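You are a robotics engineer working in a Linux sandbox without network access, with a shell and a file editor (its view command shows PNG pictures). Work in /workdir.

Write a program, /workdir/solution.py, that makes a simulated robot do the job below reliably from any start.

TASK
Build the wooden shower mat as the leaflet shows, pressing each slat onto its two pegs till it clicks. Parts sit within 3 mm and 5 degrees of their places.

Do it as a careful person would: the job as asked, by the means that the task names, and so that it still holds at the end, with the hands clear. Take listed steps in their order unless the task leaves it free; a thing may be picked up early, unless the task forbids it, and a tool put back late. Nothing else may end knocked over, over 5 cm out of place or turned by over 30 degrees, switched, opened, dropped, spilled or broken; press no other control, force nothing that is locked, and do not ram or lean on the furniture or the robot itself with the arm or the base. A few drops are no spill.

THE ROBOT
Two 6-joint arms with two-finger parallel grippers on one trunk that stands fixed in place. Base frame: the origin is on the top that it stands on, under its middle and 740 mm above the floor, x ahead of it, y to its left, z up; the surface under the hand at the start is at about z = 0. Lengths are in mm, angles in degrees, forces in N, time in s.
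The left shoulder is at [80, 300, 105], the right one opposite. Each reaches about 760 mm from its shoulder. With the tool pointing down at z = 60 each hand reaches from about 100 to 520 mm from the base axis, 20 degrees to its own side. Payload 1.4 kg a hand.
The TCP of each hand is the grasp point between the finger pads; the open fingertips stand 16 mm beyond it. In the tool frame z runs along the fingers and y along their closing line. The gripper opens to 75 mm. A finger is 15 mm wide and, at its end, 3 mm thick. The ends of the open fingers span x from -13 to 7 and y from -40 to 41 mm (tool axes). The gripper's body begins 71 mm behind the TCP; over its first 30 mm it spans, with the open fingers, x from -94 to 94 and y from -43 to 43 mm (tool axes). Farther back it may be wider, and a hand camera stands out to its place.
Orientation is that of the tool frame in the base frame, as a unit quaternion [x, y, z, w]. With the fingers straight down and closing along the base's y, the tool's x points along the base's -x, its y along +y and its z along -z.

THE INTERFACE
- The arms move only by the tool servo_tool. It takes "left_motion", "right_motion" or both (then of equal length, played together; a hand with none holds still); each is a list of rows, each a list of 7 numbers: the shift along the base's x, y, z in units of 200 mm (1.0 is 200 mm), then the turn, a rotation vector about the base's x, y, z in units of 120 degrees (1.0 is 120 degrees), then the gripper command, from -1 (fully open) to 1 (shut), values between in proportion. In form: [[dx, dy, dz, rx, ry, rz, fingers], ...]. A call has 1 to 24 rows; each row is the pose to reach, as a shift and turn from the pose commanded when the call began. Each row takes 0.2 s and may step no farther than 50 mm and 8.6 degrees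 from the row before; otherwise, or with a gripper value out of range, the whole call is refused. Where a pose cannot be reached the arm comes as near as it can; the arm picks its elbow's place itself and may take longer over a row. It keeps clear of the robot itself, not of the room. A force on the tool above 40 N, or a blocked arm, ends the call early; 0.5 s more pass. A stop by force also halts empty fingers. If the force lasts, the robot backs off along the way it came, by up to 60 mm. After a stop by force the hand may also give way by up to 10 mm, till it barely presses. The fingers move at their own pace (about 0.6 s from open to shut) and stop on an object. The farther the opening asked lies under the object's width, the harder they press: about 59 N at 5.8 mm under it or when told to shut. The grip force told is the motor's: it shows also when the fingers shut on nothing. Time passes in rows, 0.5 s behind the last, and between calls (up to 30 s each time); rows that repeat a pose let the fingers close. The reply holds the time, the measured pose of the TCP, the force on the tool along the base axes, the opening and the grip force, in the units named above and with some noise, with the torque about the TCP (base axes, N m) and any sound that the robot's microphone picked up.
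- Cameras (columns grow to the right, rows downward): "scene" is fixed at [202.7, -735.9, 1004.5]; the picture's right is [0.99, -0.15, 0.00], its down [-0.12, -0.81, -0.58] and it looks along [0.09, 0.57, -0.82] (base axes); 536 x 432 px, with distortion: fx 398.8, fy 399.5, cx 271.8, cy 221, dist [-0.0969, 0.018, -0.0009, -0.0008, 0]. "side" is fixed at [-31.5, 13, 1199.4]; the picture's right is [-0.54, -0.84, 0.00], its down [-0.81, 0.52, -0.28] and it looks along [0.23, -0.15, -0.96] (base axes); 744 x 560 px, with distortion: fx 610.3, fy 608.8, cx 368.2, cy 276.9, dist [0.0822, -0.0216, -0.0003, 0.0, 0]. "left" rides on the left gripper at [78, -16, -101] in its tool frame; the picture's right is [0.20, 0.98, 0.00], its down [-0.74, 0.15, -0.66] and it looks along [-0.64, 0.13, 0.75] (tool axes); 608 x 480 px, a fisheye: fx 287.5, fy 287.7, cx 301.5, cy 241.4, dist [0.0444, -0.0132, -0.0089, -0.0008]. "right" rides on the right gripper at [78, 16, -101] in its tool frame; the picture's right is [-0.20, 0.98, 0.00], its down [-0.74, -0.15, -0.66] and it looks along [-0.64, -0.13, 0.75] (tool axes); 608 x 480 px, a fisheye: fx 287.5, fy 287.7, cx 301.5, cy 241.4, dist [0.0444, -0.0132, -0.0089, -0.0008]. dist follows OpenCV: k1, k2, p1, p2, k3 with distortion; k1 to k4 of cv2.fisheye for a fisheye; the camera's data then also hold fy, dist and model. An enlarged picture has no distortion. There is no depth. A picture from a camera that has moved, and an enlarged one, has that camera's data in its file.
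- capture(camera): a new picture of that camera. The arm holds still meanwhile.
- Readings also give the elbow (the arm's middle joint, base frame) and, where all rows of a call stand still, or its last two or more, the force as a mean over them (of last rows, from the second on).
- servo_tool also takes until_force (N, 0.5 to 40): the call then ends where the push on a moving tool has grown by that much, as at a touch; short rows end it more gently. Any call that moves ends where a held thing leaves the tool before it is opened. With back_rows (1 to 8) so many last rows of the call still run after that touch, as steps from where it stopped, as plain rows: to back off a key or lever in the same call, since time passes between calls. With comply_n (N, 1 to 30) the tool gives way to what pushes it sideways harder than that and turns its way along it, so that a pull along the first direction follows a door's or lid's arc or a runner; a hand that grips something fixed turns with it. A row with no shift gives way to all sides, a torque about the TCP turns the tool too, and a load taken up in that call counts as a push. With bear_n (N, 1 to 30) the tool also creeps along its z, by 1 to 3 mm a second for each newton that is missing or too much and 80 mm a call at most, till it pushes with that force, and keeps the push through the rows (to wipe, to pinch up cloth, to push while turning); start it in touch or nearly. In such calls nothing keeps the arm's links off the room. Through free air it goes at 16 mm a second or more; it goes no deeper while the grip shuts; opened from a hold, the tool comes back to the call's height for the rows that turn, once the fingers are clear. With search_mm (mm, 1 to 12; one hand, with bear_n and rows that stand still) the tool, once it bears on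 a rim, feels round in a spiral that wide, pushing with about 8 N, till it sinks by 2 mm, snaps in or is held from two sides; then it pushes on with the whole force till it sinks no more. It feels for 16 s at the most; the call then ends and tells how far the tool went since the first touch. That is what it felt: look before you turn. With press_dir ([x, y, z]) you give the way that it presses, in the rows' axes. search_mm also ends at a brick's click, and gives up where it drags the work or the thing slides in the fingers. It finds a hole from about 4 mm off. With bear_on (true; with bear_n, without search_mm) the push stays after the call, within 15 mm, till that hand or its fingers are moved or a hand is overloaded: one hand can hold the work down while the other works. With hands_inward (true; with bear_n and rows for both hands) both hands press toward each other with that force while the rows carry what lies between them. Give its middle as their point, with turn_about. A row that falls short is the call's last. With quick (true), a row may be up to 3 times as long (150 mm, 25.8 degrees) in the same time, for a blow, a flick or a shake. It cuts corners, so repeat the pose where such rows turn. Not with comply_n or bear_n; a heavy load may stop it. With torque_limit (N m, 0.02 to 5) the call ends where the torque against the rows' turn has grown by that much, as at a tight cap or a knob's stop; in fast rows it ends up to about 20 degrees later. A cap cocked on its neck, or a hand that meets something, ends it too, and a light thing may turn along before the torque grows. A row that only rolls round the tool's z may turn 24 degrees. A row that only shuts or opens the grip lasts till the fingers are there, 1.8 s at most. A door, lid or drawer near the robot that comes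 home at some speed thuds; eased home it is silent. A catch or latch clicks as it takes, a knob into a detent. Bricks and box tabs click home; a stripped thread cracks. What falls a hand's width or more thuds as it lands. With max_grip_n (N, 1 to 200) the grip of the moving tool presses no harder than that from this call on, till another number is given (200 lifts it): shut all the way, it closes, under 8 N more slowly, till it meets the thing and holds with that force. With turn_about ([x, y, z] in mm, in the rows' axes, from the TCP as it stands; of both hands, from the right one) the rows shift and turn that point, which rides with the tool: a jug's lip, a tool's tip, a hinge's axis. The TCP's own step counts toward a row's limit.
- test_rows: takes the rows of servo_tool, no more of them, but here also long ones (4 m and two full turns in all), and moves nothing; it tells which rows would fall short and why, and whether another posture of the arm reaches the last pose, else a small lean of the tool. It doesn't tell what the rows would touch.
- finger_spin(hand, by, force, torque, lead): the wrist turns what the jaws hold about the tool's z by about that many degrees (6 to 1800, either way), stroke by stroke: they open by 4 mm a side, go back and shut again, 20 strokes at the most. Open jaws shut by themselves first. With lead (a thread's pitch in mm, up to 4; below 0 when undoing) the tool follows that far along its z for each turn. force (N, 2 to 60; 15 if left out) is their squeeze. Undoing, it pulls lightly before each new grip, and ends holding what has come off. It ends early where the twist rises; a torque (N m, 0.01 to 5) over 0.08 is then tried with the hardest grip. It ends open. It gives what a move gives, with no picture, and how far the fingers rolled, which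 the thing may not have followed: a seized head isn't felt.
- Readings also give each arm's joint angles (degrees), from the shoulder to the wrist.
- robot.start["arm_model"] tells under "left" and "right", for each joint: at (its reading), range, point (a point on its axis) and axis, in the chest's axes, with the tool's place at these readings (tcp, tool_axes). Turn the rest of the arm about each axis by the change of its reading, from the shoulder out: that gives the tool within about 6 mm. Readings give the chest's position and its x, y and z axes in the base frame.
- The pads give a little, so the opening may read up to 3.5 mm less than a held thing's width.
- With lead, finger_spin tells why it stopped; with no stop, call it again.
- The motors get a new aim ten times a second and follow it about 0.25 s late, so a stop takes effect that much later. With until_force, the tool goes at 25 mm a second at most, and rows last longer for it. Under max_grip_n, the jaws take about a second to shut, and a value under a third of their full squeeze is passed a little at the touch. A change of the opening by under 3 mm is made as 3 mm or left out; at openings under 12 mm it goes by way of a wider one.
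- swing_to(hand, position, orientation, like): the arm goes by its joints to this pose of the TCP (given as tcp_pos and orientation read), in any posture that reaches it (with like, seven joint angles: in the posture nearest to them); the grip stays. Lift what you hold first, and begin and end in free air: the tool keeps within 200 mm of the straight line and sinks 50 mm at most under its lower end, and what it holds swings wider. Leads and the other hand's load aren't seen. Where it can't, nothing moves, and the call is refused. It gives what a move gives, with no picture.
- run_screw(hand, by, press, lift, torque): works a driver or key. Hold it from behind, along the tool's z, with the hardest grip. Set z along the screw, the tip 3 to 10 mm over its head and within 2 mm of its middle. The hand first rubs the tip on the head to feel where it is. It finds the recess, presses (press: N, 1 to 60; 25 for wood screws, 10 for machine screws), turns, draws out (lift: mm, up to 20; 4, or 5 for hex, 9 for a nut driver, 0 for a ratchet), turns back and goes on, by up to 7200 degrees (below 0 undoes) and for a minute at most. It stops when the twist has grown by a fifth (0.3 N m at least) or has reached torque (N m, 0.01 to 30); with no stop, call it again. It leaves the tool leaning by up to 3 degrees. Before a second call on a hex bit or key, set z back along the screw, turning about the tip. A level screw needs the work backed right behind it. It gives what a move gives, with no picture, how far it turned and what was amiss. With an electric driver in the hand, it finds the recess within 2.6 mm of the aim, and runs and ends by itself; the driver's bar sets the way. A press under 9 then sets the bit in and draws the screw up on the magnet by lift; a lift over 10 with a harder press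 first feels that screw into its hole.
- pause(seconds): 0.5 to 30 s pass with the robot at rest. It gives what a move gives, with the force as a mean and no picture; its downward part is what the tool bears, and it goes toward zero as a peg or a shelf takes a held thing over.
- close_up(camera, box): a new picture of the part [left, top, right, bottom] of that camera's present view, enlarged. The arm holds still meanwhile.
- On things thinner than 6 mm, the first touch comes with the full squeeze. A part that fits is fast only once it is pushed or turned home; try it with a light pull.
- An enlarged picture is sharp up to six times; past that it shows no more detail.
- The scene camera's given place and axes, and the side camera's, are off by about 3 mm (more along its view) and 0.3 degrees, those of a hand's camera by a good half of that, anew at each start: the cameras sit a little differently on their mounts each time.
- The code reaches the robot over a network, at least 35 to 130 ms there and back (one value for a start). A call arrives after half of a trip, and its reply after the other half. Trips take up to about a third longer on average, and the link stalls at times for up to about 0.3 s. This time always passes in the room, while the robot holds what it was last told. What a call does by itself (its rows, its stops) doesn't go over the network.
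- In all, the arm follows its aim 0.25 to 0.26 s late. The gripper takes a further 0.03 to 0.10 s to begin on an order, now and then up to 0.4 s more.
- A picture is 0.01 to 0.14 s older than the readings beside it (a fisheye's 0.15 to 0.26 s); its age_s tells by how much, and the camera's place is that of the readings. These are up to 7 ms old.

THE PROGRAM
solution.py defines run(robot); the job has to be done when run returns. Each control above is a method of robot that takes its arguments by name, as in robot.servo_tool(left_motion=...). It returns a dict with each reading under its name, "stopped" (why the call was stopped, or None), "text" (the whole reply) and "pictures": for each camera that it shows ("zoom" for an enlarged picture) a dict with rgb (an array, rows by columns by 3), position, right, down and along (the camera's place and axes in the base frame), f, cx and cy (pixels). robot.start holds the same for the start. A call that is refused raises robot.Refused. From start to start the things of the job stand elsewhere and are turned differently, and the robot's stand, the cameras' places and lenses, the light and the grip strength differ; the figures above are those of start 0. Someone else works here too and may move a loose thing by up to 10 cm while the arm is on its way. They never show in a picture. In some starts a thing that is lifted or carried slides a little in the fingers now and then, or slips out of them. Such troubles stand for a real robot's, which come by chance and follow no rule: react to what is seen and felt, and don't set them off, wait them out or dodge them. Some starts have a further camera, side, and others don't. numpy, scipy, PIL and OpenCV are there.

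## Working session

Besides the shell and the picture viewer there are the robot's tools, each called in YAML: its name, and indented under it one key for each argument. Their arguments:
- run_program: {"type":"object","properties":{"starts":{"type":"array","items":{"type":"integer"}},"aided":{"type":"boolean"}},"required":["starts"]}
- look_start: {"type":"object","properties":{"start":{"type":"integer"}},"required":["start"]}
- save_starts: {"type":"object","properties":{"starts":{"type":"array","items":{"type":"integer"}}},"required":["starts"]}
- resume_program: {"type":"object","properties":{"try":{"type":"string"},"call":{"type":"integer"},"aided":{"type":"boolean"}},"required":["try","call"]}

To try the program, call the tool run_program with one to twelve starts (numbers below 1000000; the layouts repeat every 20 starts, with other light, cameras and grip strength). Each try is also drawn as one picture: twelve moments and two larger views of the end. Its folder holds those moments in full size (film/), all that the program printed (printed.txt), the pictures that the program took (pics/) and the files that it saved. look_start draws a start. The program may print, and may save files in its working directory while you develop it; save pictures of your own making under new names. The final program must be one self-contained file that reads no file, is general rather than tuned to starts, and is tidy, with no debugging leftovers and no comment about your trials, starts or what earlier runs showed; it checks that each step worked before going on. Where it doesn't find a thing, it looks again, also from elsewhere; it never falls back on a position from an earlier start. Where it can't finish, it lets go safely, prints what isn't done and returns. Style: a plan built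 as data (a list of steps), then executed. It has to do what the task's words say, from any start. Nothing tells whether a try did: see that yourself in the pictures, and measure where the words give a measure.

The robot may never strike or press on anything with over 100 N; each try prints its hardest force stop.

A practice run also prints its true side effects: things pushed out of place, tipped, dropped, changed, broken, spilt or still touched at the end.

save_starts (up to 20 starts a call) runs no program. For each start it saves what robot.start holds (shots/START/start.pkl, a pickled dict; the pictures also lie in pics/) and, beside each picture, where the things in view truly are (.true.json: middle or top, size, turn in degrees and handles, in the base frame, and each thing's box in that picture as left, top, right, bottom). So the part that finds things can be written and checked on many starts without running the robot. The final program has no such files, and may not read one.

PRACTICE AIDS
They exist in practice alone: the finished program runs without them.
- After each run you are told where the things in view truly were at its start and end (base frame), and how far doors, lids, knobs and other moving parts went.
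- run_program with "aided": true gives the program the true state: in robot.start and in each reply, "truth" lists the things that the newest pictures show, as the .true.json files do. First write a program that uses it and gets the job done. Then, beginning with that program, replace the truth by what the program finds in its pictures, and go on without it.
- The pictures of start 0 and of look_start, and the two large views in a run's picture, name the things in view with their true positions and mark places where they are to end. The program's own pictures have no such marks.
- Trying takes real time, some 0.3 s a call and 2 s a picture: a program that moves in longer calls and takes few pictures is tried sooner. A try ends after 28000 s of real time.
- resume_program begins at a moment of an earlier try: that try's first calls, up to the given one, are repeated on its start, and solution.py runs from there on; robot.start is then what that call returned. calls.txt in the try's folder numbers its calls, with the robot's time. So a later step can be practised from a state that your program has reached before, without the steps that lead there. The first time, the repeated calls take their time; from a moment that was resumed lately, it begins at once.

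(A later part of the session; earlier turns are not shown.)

```bash
cd /workdir && wc -l src/*.py && ls
```

```text
  134 src/a_geom.py
  518 src/b_vision.py
  223 src/c_arm.py
  122 src/d_bench.py
   14 src/dbg_head.py
   27 src/dbg_tail.py
   85 src/e_plan.py
   21 src/exp4.py
   12 src/exp5.py
    9 src/exp_common.py
  447 src/f_work.py
 1612 total
__pycache__
b24.sh
build.sh
dev.py
e1.py
e2.py
e3.py
e4.py
e5.py
e6.py
fr.py
fr2.py
geo.py
held_012_start0.pkl
held_012_start9.pkl
kin.py
mont.py
old
pics
replay.py
runs
shots
solution.py
src
start0
sub.py
summ.py
t1.py
t10.py
t11.py
t12.py
t13.py
t14.py
t15.py
t16.py
t17.py
t18.py
t19.py
t2.py
t20.py
t21.py
t22.py
t23.py
t24.py
t25.py
t26.py
t3.py
t4.py
t5.py
t6.py
t7.py
t8.py
t9.py
tr.sh
v
var
```

```bash
cd /workdir && cat src/a_geom.py src/b_vision.py
```

```text
import collections
import functools
import itertools
import re

import cv2
import numpy as np
from scipy.optimize import linear_sum_assignment
from scipy.spatial import ConvexHull
from scipy.spatial.transform import Rotation


# ---------------------------------------------------------------- poses (4 x 4, mm)

def pose(position=(0, 0, 0), rotation=None):
    result = np.eye(4)
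    result[:3, 3] = position
    if rotation is not None:
        result[:3, :3] = rotation
    return result


def turn(vector):
    """The rotation matrix of a rotation vector in degrees."""
    return cv2.Rodrigues(np.radians(np.asarray(vector, float)))[0]


def turn_vector(rotation):
    return np.degrees(Rotation.from_matrix(rotation).as_rotvec())


def flat_pose(x, y, z, yaw=0.0):
    return pose((x, y, z), turn((0, 0, yaw)))


def inverse(frame):
    return pose(-frame[:3, :3].T @ frame[:3, 3], frame[:3, :3].T)


def apply(frame, points):
    return np.asarray(points) @ frame[:3, :3].T + frame[:3, 3]


def difference(start, end):
    """Shift and turn (base axes) that lead from one pose to another."""
    return np.r_[end[:3, 3] - start[:3, 3], turn_vector(end[:3, :3] @ start[:3, :3].T)]


def displaced(frame, step):
    return pose(frame[:3, 3] + step[:3], turn(step[3:]) @ frame[:3, :3])


def raised(frame, height):
    return pose((0, 0, height)) @ frame


def pointing_down(yaw=0.0, pitch=0.0):
    """The tool's orientation with the fingers down, leaning their tips by pitch toward the heading yaw."""
    return turn((0, 0, yaw)) @ turn((0, -pitch, 0)) @ np.diag([-1.0, 1.0, -1.0])


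def yaw_of(frame):
    return np.degrees(np.arctan2(frame[1, 0], frame[0, 0]))


def tilt_of(frame):
    return np.degrees(np.arccos(np.clip(frame[2, 2], -1, 1)))


def norm(vector):
    return float(np.linalg.norm(vector))


# ---------------------------------------------------------------- kinematics

class Chain:
    """The six joints of one arm, from the model that the robot tells."""

    def __init__(self, start, hand):
        model = start["arm_model"][hand]
        chest = pose(start["chest position"], np.array(start["chest axes"]).T)
        self.used = [j for j, (low, high) in enumerate(model["range"]) if high > low]
        self.rest = np.array(model["at"])[self.used]
        self.limits = np.array(model["range"])[self.used]
        self.points = apply(chest, np.array(model["point"])[self.used])
        axes = np.array(model["axis"])[self.used] @ chest[:3, :3].T
        self.axes = axes / np.linalg.norm(axes, axis=1, keepdims=True)
        tool_axes = Rotation.from_matrix(np.array(model["tool_axes"]).T).as_matrix()
        self.tool = chest @ pose(model["tcp"], tool_axes)

    def joints(self, angles):
        """The tool's pose, and a point and the axis of each joint."""
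        frame, points, axes = np.eye(4), [], []
        for point, axis, change in zip(self.points, self.axes, angles - self.rest):
            points.append(apply(frame, point))
            axes.append(frame[:3, :3] @ axis)
            rotation = turn(axis * change)
            frame = frame @ pose(point - rotation @ point, rotation)
        return frame @ self.tool, np.array(points), np.array(axes)

    def forward(self, angles):
        return self.joints(angles)[0]

    def jacobian(self, angles):
        """The tool's pose, and its shift (mm) and turn (degrees) per degree of each joint."""
        frame, points, axes = self.joints(angles)
        return frame, np.vstack([np.radians(np.cross(axes, frame[:3, 3] - points)).T, axes.T])

    def facing(self, target):
        """Angles to start a search from: the arm at rest, swung toward the target and rolled like it."""
        angles = self.rest.copy()
        (x0, y0, _), (x1, y1, _) = (frame[:3, 3] - self.points[0] for frame in (self.tool, target))
        angles[0] += np.degrees(np.arctan2(y1, x1) - np.arctan2(y0, x0)) * self.axes[0, 2]
        frame, _, axes = self.joints(angles)
        angles[5] += difference(frame, target)[3:] @ axes[5]
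        return np.clip(angles, *self.limits.T)

    def solve(self, target, seed, error=0.0, margin=0.0):
        """Readings at which the tool is at the target, given the joints' error, and by how much they miss it."""
        angles, weight = seed, np.array([1, 1, 1, 3, 3, 3])
        low, high = self.limits[:, 0] + margin, self.limits[:, 1] - margin
        for _ in range(30):
            frame, jacobian = self.jacobian(angles + error)
            miss = difference(frame, target) * weight
            if norm(miss) < 0.01:
                break
            jacobian = jacobian * weight[:, None]
            slope = jacobian.T @ miss
            jacobian[:, ((angles <= low) & (slope < 0)) | ((angles >= high) & (slope > 0))] = 0
            step = np.linalg.solve(jacobian.T @ jacobian + 0.02 * np.eye(6), jacobian.T @ miss)
            before, angles = angles, np.clip(angles + step * 25 / max(np.abs(step).max(), 25), low, high)
            if norm(angles - before) < 0.005:
                break
        return angles, norm(miss)


# ---------------------------------------------------------------- the kit (mm, in the grid's frame)

SLAT = np.array([140.0, 40.0, 16.0])
BOARD_TOP, BAR_TOP, PEG_TOP, STOP_TOP = 12.0, 18.0, 28.0, 18.5
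HOME_HEIGHT = 26.8      # of the middle of a slat that has clicked
ON_PEGS = PEG_TOP + SLAT[2] / 2 - HOME_HEIGHT     # how much higher it is when it lies on top of its pegs
BOARD_HALF = (165.0, 430.0)
LEAFLET_HALF = 250.0
PEG_RADIUS, PEG_OFFSET = 4.4, 45.0
COLOURS = {"cream": (190, 158, 110), "orange": (165, 93, 48), "brown": (72, 48, 38),
           "board": (125, 128, 118), "bar": (54, 54, 54), "peg": (205, 200, 190),
           "stop": (200, 158, 50), "table": (190, 172, 142), "other": (40, 40, 40)}
MATERIALS = list(COLOURS)
WOODS, OTHER = MATERIALS[:3], MATERIALS.index("other")


def box(frame, size, material):
    return frame, np.asarray(size, float) / 2, MATERIALS.index(material)


def block(x, y, length, width, low, high, material, yaw=0.0):
    return box(flat_pose(0, 0, 0, yaw) @ pose((x, y, (low + high) / 2)), (length, width, high - low), material)


def moved(frame, boxes):
    return [(frame @ own, half, material) for own, half, material in boxes]


def materials_of(boxes):
    """The boxes' materials by their numbers; the number -1 stands for none of them."""
    return np.array([material for _, _, material in boxes] + [OTHER])


def distance_to(boxes, points):
    """The least distance from any of the points to any of the boxes; below zero if one lies inside."""
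    least = np.inf
    for frame, half, _ in boxes:
        beyond = np.abs((points - frame[:3, 3]) @ frame[:3, :3]) - half
        least = min(least, (np.linalg.norm(np.maximum(beyond, 0), axis=1) + np.minimum(beyond.max(1), 0)).min())
    return least


def near(boxes, frame, radius):
    return [one for one in boxes if distance_to([one], frame[None, :3, 3]) < radius]


def slat_model(colour):
    return [box(np.eye(4), SLAT, colour)]


def seat_pose(quarter, across):
    """Where a slat sits when it is home."""
    return flat_pose(0, 0, 0, 90 * quarter) @ pose((76, across, HOME_HEIGHT))


def grid_model():
    boxes = [block(0, 0, 304, 6, BOARD_TOP, BAR_TOP, "bar", yaw) for yaw in (0, 90)]
    for yaw in (0, 90, 180, 270):
        boxes.append(block(149, 0, 6, 304, BOARD_TOP, BAR_TOP, "bar", yaw))
        boxes += [block(x, 76, 16, 152, BOARD_TOP, BAR_TOP, "bar", yaw) for x in (31, 121)]
        boxes += [block(76, y, 152, 6, BOARD_TOP, BAR_TOP - 1, "bar", yaw) for y in (26, 76, 126)]
    return boxes


def stop_model():
    return [block(157, y, 8, length, BOARD_TOP, STOP_TOP, "stop", yaw)
            for yaw in (0, 90, 180, 270) for y, length in ((0, 36), (142, 38), (-142, 38))]


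def board_model():
    return [block(0, 0, 2 * BOARD_HALF[0], 2 * BOARD_HALF[1], 0, BOARD_TOP, "board"),
            block(0, 0, 3000, 3000, -20, 0, "table")]


def leaflet_model():
    """The room behind the grid that is left to the leaflet, which leans back there."""
    return [box(pose((270, 0, 133), turn((0, -54, 0))), (326, 2 * LEAFLET_HALF, 4), "other")]


PEGS = np.array([apply(seat_pose(quarter, across), (along, 0, 0))[:2]
                 for quarter in range(4) for across in (26, 76, 126) for along in (-PEG_OFFSET, PEG_OFFSET)])


def peg_model():
    return [block(x, y, 2 * PEG_RADIUS, 2 * PEG_RADIUS, BAR_TOP, PEG_TOP, "peg") for x, y in PEGS]


# ---------------------------------------------------------------- pictures

def features(rgb):
    """Brightness and two hues on a log scale, where light and colour cast only add a constant."""
    red, green, blue = np.moveaxis(np.log(np.asarray(rgb, np.float32) + 10), -1, 0)
    return np.stack([(red + green + blue) / 6, 1.5 * (red - green), green - blue], -1)


LOOKS = features(list(COLOURS.values()))
FINGER = np.array([(x, y, z) for z, xs, ys in ((18, (-6, 7), (-1.5, 5)), (-7, (-30, 8), (-1.5, 10)),
                                               (-62, (-62, 10), (-1.5, 31)))
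                   for x in xs for y in ys], float)


class View:
    """A picture with its camera's pose; for a hand's camera, with the parts that the hand hides."""

    def __init__(self, picture, tool=None, gap=None):
        self.rgb = picture["rgb"]
        self.image = features(cv2.GaussianBlur(self.rgb.astype(np.float32), (0, 0), 0.7))
        axes = np.array([picture["right"], picture["down"], picture["along"]]).T
        self.camera = pose(picture["position"], Rotation.from_matrix(axes).as_matrix())
        self.focal = np.array([picture["f"], picture.get("fy", picture["f"])])
        self.centre = np.array([picture["cx"], picture["cy"]])
        self.model, self.dist = picture.get("model"), picture.get("dist")
        self.tool, self.tint = tool, np.zeros(3)
        self.clear = np.full(self.rgb.shape[:2], 255, np.uint8)
        if self.model == "fisheye":
            cv2.circle(self.clear, tuple(int(c) for c in self.centre), 515, 0, 400)
        if tool is not None:
            self.hide_hand(gap)
        self.clear = cv2.erode(self.clear, np.ones((5, 5), np.uint8), borderValue=0)

    def correct(self, tool):
        """Carry the camera along to a better estimate of the tool's pose."""
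        self.camera, self.tool = tool @ inverse(self.tool) @ self.camera, tool

    def hide_hand(self, gap):
        shares = np.linspace(0, 1, 8)[:, None, None, None]
        for side in (-1, 1):
            corners = (FINGER + (0, gap / 2, 0)) * (1, side, 1)
            points = (corners[:, None] * shares + corners[None] * (1 - shares)).reshape(-1, 3)
            hull = cv2.convexHull(self.project(apply(self.tool, points)).round().astype(np.int32))
            cv2.fillConvexPoly(self.clear, hull, 0)
        rim = self.project(apply(self.tool, [(18, y, -70) for y in np.linspace(-70, 70, 15)]))
        below = rim[[-1, 0]] * (3, 1) + (-2 * self.centre[0], 4 * self.rgb.shape[0])
        cv2.fillPoly(self.clear, [np.vstack([rim, below]).round().astype(np.int32)], 0)

    def project(self, points):
        x, y, z = np.moveaxis(apply(inverse(self.camera), points), -1, 0)
        if self.model == "fisheye":
            radius = np.maximum(np.hypot(x, y), 1e-9)
            angle = np.minimum(np.arctan2(radius, z), 1.4)
            scale = angle * np.polyval(np.r_[self.dist[::-1], 1], angle ** 2) / radius
            x, y = x * scale, y * scale
        else:
            x, y = x / np.maximum(z, 1.0), y / np.maximum(z, 1.0)
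            if self.model is not None:
                k1, k2, p1, p2, k3 = self.dist
                r2 = np.minimum(x * x + y * y, 2.0)
                scale = 1 + r2 * (k1 + r2 * (k2 + r2 * k3))
                x, y = (x * scale + 2 * p1 * x * y + p2 * (r2 + 2 * x * x),
                        y * scale + p1 * (r2 + 2 * y * y) + 2 * p2 * x * y)
        return np.clip(np.stack([x, y], -1) * self.focal + self.centre, -1e4, 1e4)

    def sample(self, pixels):
        pixels = pixels.astype(np.float32)
        return cv2.remap(self.image, pixels[..., 0], pixels[..., 1], cv2.INTER_LINEAR,
                         borderMode=cv2.BORDER_REPLICATE)

    def shows(self, pixels):
        height, width = self.clear.shape
        columns, rows = np.moveaxis(pixels.round().astype(int), -1, 0)
        return self.clear[rows.clip(0, height - 1), columns.clip(0, width - 1)] > 0


def cast(eye, targets, boxes):
    """The first box on the way from the eye through each target (-1: none), and its depth (1: the target)."""
    rays = (targets - eye).astype(np.float32)
    depth, first = np.full(len(rays), np.inf, np.float32), np.full(len(rays), -1)
    for index, (frame, half, _) in enumerate(boxes):
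        origin = ((eye - frame[:3, 3]) @ frame[:3, :3]).astype(np.float32)[:, None]
        slope = 1 / (frame[:3, :3].T.astype(np.float32) @ rays.T + np.float32(1e-9))
        middle, reach = -origin * slope, np.abs(slope) * half.astype(np.float32)[:, None]
        enter, leave = (middle - reach).max(0), (middle + reach).min(0)
        hit = (enter < leave) & (enter > 0) & (enter < depth)
        depth[hit], first[hit] = enter[hit], index
    return first, depth


def outline(boxes, eye, spacing):
    """Points on the boxes' outlines as seen from the eye, and on the creases at the ends of slats.

    With each come the edge's direction and the box's number.
    """
    points, directions, owners = [np.zeros((0, 3))], [np.zeros((0, 3))], [np.zeros(0, int)]
    for index, (frame, half, material) in enumerate(boxes):
        if MATERIALS[material] in ("peg", "table", "other"):
            continue
        local_eye = apply(inverse(frame), eye)
        for axis, a, b in ((0, 1, 2), (1, 2, 0), (2, 0, 1)):
            count = max(2, int(2 * half[axis] / spacing))
            for sign_a, sign_b in itertools.product((-1, 1), repeat=2):
                faces_seen = int(sign_a * local_eye[a] > half[a]) + int(sign_b * local_eye[b] > half[b])
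                if faces_seen == 1 or (faces_seen == 2 and axis == 1 and MATERIALS[material] in WOODS):
                    line = np.zeros((count, 3))
                    line[:, axis] = ((np.arange(count) + 0.5) * 2 / count - 1) * half[axis]
                    line[:, a], line[:, b] = sign_a * half[a], sign_b * half[b]
                    points.append(apply(frame, line))
                    directions.append(np.tile(frame[:3, axis], (count, 1)))
                    owners.append(np.full(count, index))
    return np.vstack(points), np.vstack(directions), np.concatenate(owners)


def summits(score, allowed, offsets):
    """The heights of the allowed local maxima in each row of a score (0 elsewhere), and their exact offsets."""
    left, middle, right = score[:, :-2], score[:, 1:-1], score[:, 2:]
    peak = (middle > left) & (middle >= right) & allowed[:, 1:-1] & (left != 0) & (right != 0)
    return peak * middle, offsets[1:-1] + 0.25 * (left - right) / np.minimum(left - 2 * middle + right, -1e-9)


def strongest(strength, place):
    best = np.argsort(-strength, axis=1)[:, :3]
< truncated lines 347-377 >
...    self.found = self.search(seen[:, keep], own[:, keep], flank[:, keep], reach) if keep.any() else np.zeros((0, 3))

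    @staticmethod
    def borders(seen, own, flank):
        """Which points lie between two plain surfaces that look unlike."""
        plain = ~(np.isin(seen, (MATERIALS.index("peg"), OTHER)) | flank & ~own)[1:3].any(0)
        return plain & (seen[0] == seen[1]) & (seen[2] == seen[3]) & (seen[1] != seen[2]) & own[1:3].any(0)

    def changes(self, low, high, shifts):
        """Offsets along the normals (pixels), and how the look changes there, as a mean over shifts along the edge."""
        offsets = np.arange(low - 4, high + 4.1, 0.5)
        line = self.pixels[:, None] + offsets[:, None] * self.normals[:, None]
        along = self.normals[:, None, ::-1] * (1, -1)
        profile = np.mean([self.view.sample(line + shift * along) for shift in shifts], axis=0)
        # Pictures show a change of brightness sharply, but smear a change of hue.
        light = np.exp(2 * profile[..., 0])
        brightening = (light[:, 7:-3] - light[:, 3:-7]) / (2 * cv2.blur(light, (33, 1))[:, 5:-5])
        change = np.dstack([brightening, 0.8 * (profile[:, 10:, 1:] - profile[:, :-10, 1:])])
        return offsets[5:-5], change * self.view.shows(line[:, 5:-5])[..., None]

    def search(self, seen, own, flank, reach):
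        """Up to three places along each normal (pixels; far off: none) with the expected change of colour."""
        contrast = LOOKS[seen[2]] - LOOKS[seen[1]] + np.outer(self.crease * (flank[0] - 0.5), (0.3, 0, 0))
        size = np.linalg.norm(contrast, axis=1, keepdims=True)
        offsets, change = self.changes(-reach, reach, (-1.5, 0, 1.5))
        score = (change * (contrast / size)[:, None]).sum(2)
        alike = (score > 0.5 * np.linalg.norm(change, axis=2)) & (score > np.maximum(0.15 * size, 0.025))
        strength, place = summits(score, alike, offsets)
        strength[strength < 0.4 * strength.max(1, keepdims=True)] = 0
        return strongest(strength, place)

    def residuals(self, change):
        """How far each edge point lies from the nearest place found, once the body has moved by change."""
        shift = ((self.view.project(apply(change, self.points)) - self.pixels) * self.normals).sum(1)
        misses = self.found - shift[:, None]
        return np.take_along_axis(misses, np.abs(misses).argmin(1)[:, None], 1)[:, 0]

    def jacobian(self, pivot):
        gradient = np.stack([((self.view.project(self.points + 0.1 * axis) - self.pixels) * self.normals).sum(1)
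                             for axis in np.eye(3)], 1) * 10
        return np.hstack([gradient, np.radians(np.cross(self.points - pivot, gradient))])


class Rim(Edges):
    """The edges of a slat close to the camera, before any background: its top ends at the first sharp change."""

    @staticmethod
    def borders(seen, own, flank):
        return own[1] != own[2]

    def search(self, seen, own, flank, reach):
        inward = own[2] & ~own[1]
        self.normals[inward] *= -1
        offsets, change = self.changes(-reach - 8, reach, (-3, -1.5, 0, 1.5, 3))
        score = np.linalg.norm(change * (1, 0.5, 0.5), axis=2)
        strength, place = summits(score, (score > 0.06) & (score == cv2.dilate(score, np.ones((1, 9)))), offsets)
        on_top = ~(flank.any(0) | self.crease)[:, None]
        return strongest(strength * np.where(on_top, np.cumsum(strength > 0, axis=1) == 1, place > -reach), place)


class Fit:
    """The pose of a body that best matches the edges in some views, starting from a guess.

    doubt: how far off the guess may be (mm and degrees, in the guess's own axes, about pivot).
    reaches: how far the edges are searched in each round (pixels).
    """

    def __init__(self, views, model, guess, doubt, others=(), reaches=(12, 6, 3), spacing=3.0, pivot=None, kind=Edges):
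        pivot = guess[:3, 3] if pivot is None else pivot
        axes = np.kron(np.eye(2), guess[:3, :3])
        prior = axes @ np.diag(4 / np.asarray(doubt, float) ** 2) @ axes.T
        self.pose, total = guess, np.zeros(6)
        for reach in reaches:
            self.edges = [kind(view, moved(self.pose, model), list(others), spacing, reach) for view in views]
            jacobian = np.vstack([edges.jacobian(pivot + total[:3]) for edges in self.edges])
            about, step = pose(pivot + total[:3]), np.zeros(6)
            for width in np.geomspace(reach * 1.2, max(reach / 3, 1.2), 8):
                change = displaced(about, step) @ inverse(about)
                misses = np.concatenate([edges.residuals(change) for edges in self.edges])
                weights = np.maximum(1 - (misses / width) ** 2, 0) ** 2 / max(width / 2, 1) ** 2
                information = (jacobian.T * weights) @ jacobian
                step = step + np.linalg.solve(information + prior,
                                              jacobian.T @ (weights * misses) - prior @ (total + step))
            change = displaced(about, step) @ inverse(about)
            self.pose, total = change @ self.pose, total + step
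        self.misses = np.concatenate([edges.residuals(change) for edges in self.edges])
        matched = np.abs(self.misses) < 1.5
        self.count = int(matched.sum())
        self.share = self.count / max((matched | ~np.concatenate([edges.crease for edges in self.edges])).sum(), 1)
        self.score = np.maximum(1 - (self.misses / 1.5) ** 2, 0).sum() * self.share
        self.spread = np.sqrt(np.diag(axes.T @ np.linalg.inv(information + prior) @ axes)) * 2  #DBG


def fit_slat(views, colour, guess, doubt, others, reaches):
    """The best fit of a slat near a guess; if it matches only in part, it is tried farther along its axis."""
    fits = [Fit(views, slat_model(colour), guess, doubt, others, reaches, spacing=2.0)]
    shifts = (0, -8, 8, -16, 16, -26, 26) if 0.4 < fits[0].share < 0.9 else (0,)
    fits += [Fit(views, slat_model(colour), fits[0].pose @ pose((shift, 0, 0)), doubt, others, reaches, spacing=2.0)
             for shift in shifts[1:]]
    return max(zip(fits, shifts), key=lambda choice: choice[0].score * (1 - abs(choice[1]) / 200))[0]


def plane_points(frame, half_x, half_y, step):
    """A raster of points in a frame's xy plane; rows go along x, columns along y."""
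    xs, ys = (np.arange(-round(half / step), round(half / step) + 1) * step for half in (half_x, half_y))
    return apply(frame, np.stack(np.meshgrid(xs, ys, [0.0], indexing="ij"), -1)[:, :, 0])


def detail(image, valid, width):
    """The image less its local mean, so that soft shadows drop out."""
    weight = valid.astype(np.float32)[..., None]
    mean = cv2.GaussianBlur(image * weight, (0, 0), width)
    mean /= cv2.GaussianBlur(weight, (0, 0), width)[..., None] + 1e-3
    return cv2.GaussianBlur((image - mean) * weight, (0, 0), 0.8)


def peaks(score, count, spacing):
    """The indices of the highest local maxima of a map, best first."""
    top = score == cv2.dilate(score, np.ones((spacing, spacing), np.uint8))
    places = np.argwhere(top)
    return places[np.argsort(-score[top])[:count]]


def grid_shifts(view, model, guess, others, radius, count):
    """Likely poses of the grid near a guess, by matching its pattern in the plane of its bars."""
    step, eye = 2.0, view.camera[:3, 3]
    margin = int(radius / step)
    points = plane_points(raised(guess, BAR_TOP), 180, 180, step)
    boxes = moved(guess, model)
    first, _ = cast(eye, points.reshape(-1, 3), boxes)
    expected = LOOKS[materials_of(boxes)[first]].reshape(points.shape)
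    expected = detail(expected, np.ones(points.shape[:2]), 8)
    wide = plane_points(raised(guess, BAR_TOP), 180 + margin * step, 180 + margin * step, step)
    pixels = view.project(wide)
    valid = view.shows(pixels) & (cast(eye, wide.reshape(-1, 3), others)[0] < 0).reshape(wide.shape[:2])
    rays = wide - eye
    steepness = (np.abs(rays[..., 2]) / np.linalg.norm(rays, axis=2)).astype(np.float32)
    seen = detail(view.sample(pixels), valid, 8) * steepness[..., None] ** 2
    score = cv2.matchTemplate(seen, expected, cv2.TM_CCORR)
    return [guess @ pose((*(place - margin) * step, 0)) for place in peaks(score, count, 5)]


def unlikeness(looks, others):
    return np.linalg.norm((looks - others) * (0.5, 1, 1), axis=-1)


def slat_marks(view, plane, half_x, half_y, count, known, colour=None):
    """Places in a plane where a slat-sized patch is more wood-coloured than all that is round it.

    With a colour: where it is more like that colour than the known things there would make it.
    """
    step, marks = 2.5, []
    points = plane_points(plane, half_x + 85, half_y + 85, step)
    pixels = view.project(points)
    looks = view.sample(pixels) - view.tint
    first = cast(view.camera[:3, 3], points.reshape(-1, 3), known)[0].reshape(points.shape[:2])
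    if colour is None:
        wood, valid = looks @ (-0.3, 1.0, 1.3), view.shows(pixels) & (first < 0)
    else:
        behind, sought = materials_of(known)[first], MATERIALS.index(colour)
        wood = np.clip(2 * (unlikeness(looks, LOOKS[behind]) - unlikeness(looks, LOOKS[sought])), 0, 0.6)
        valid = view.shows(pixels) & (behind != sought) & (behind != OTHER)
    layers = np.stack([wood * valid, valid], -1).astype(np.float32)
    middle = (np.array(wood.shape[::-1]) - 1) / 2
    for yaw in range(0, 180, 5):
        cos, sin = abs(np.cos(np.radians(yaw))), abs(np.sin(np.radians(yaw)))
        size = (np.array([[cos, sin], [sin, cos]]) @ wood.shape[::-1]).astype(int)
        warp = cv2.getRotationMatrix2D(tuple(middle), -yaw, 1)
        warp[:, 2] += (size - 1) / 2 - middle
        turned = cv2.warpAffine(layers, warp, tuple(size))

        def patch(length, width, along=0, across=0):
            sums = np.roll(cv2.blur(turned, (width, length)), (-along, -across), (0, 1))
            return sums[..., 0] / (sums[..., 1] + 1e-3), sums[..., 1]

        pairs = [((17, 9, along, 0), (17, 3, along, side * 11)) for along in (-18, 0, 18) for side in (-1, 1)]
        pairs += [((9, 9, end * 21, 0), (3, 11, end * 31, 0)) for end in (-1, 1)]
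        score = 0
        for inner, outer in pairs:
            (inside, inside_seen), (outside, outside_seen) = patch(*inner), patch(*outer)
            contrast = (inside - outside) / (np.abs(inside - outside) + 0.2)
            score = score + np.where(np.minimum(inside_seen, outside_seen) > 0.4, contrast, 0.15) / len(pairs)
        back = cv2.invertAffineTransform(warp)
        for row, column in peaks(score.astype(np.float32), 3 * count, 15):
            y, x = (back @ (column, row, 1) - middle) * step
            if abs(x) <= half_x and abs(y) <= half_y and score[row, column] > 0.3:
                marks.append((score[row, column], plane @ flat_pose(x, y, 0, yaw)))
    chosen = []
    for _, mark in sorted(marks, key=lambda mark: -mark[0]):
        if len(chosen) < count and not any(overlapping(mark, other) for other in chosen):
            chosen.append(mark)
    return chosen


def axis_gaps(one, other):
    """The ways from points on one slat's long axis to points on another's."""
    line = np.linspace(-50, 50, 21)[:, None] * (1, 0, 0)
    return (apply(one, line)[:, None] - apply(other, line)[None]).reshape(-1, 3)


def overlapping(one, other):
    """Whether two slats cover each other, seen from above."""
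    return np.linalg.norm(axis_gaps(one, other)[:, :2], axis=1).min() < 28


def in_line(one, other):
    return overlapping(one, other) and abs(one[:2, 0] @ other[:2, 0]) > 0.85 * norm(one[:2, 0]) * norm(other[:2, 0])


def clashing(one, other):
    """Whether two slats would need the same room."""
    return np.linalg.norm(axis_gaps(one, other) / (28, 28, 11), axis=1).min() < 1


def heights(points, boxes):
    """The height of the highest box under each point."""
    eye = np.r_[points[:, :2].mean(0), 3000.0]
    return eye[2] * (1 - np.minimum(cast(eye, points * (1, 1, 0) + (0, 0, BOARD_TOP), boxes)[1], 1.1)
                     * (1 - BOARD_TOP / eye[2]))


def resting_poses(mark, grounds):
    """The ways a slat can lie on any of these sets of boxes at a place known to a few mm, likeliest first."""
    level = flat_pose(*mark[:2, 3], 0, yaw_of(mark))
    underside = plane_points(pose((0, 0, -SLAT[2] / 2)), 70, 20, 2.0).reshape(-1, 3)
    grounds = [[one for one in near(boxes, mark, 85) if one[2] != OTHER] for boxes in grounds]
    probes, poses = apply(level, [(0, 0, 0), (0, 5, 0), (0, -5, 0), (8, 0, 0), (-8, 0, 0)]), []
    for supports, probe in itertools.product({len(boxes): boxes for boxes in grounds}.values(), probes):
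        frame = level
        for _ in range(3):
            points = apply(frame, underside)
            points[:, 2] = heights(points, supports).round(1)
            planes = ConvexHull(np.vstack([points, probe - (0, 0, 50)]), qhull_options="QJ").equations
            planes = planes[planes[:, 2] > 0.75]
            plane = planes[np.argmin(-(planes[:, :2] @ probe[:2] + planes[:, 3]) / planes[:, 2])]
            along = np.cross(np.cross((0, 0, 1), level[:3, 0]), plane[:3])
            along /= norm(along)
            height = (SLAT[2] / 2 - plane[:2] @ level[:2, 3] - plane[3]) / plane[2]
            frame = pose((*level[:2, 3], height), np.array([along, np.cross(plane[:3], along), plane[:3]]).T)
            if tilt_of(frame) < 12:
                break
        if all(norm(difference(frame, other)) > 3 for other in poses):
            poses.append(frame)
    return poses


def tint_of(view, grid):
    """How the light and the camera shift colours in this picture, from the look of the board."""
    pixels = view.project(plane_points(raised(grid, BOARD_TOP), 155, 420, 6))
    looks = view.sample(pixels)[view.shows(pixels)]
    if len(looks) < 100:
        return np.zeros(3)
    looks = looks[looks[:, 0] > np.percentile(looks[:, 0], 35)]
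    return np.median(looks[looks[:, 1] <= np.percentile(looks[:, 1], 50)], axis=0) - LOOKS[MATERIALS.index("board")]


def slat_colour(views, frame, others):
    """The material that the top of a slat lying there looks like.

    None if too little of it shows; "other" if slats that are known to lie behind it would look the same.
    """
    points = plane_points(frame @ pose((0, 0, SLAT[2] / 2)), 55, 12, 3).reshape(-1, 1, 3)
    looks, behind = [], []
    for view in views:
        pixels = view.project(points)
        first, depth = cast(view.camera[:3, 3], points[:, 0], others)
        seen = view.shows(pixels)[:, 0] & (depth > 1)
        looks.append(view.sample(pixels)[seen, 0] - view.tint)
        behind.append(materials_of(others)[first[seen]])
    looks = np.vstack(looks)
    if len(looks) < 60:
        return None
    distances = unlikeness(LOOKS, np.median(looks, axis=0))
    distances[[MATERIALS.index(name) for name in ("stop", "peg", "table")]] = np.inf
    known = np.mean(np.concatenate(behind) == distances.argmin()) > 0.75
    return "other" if known or distances.min() > 0.4 else MATERIALS[distances.argmin()]
```

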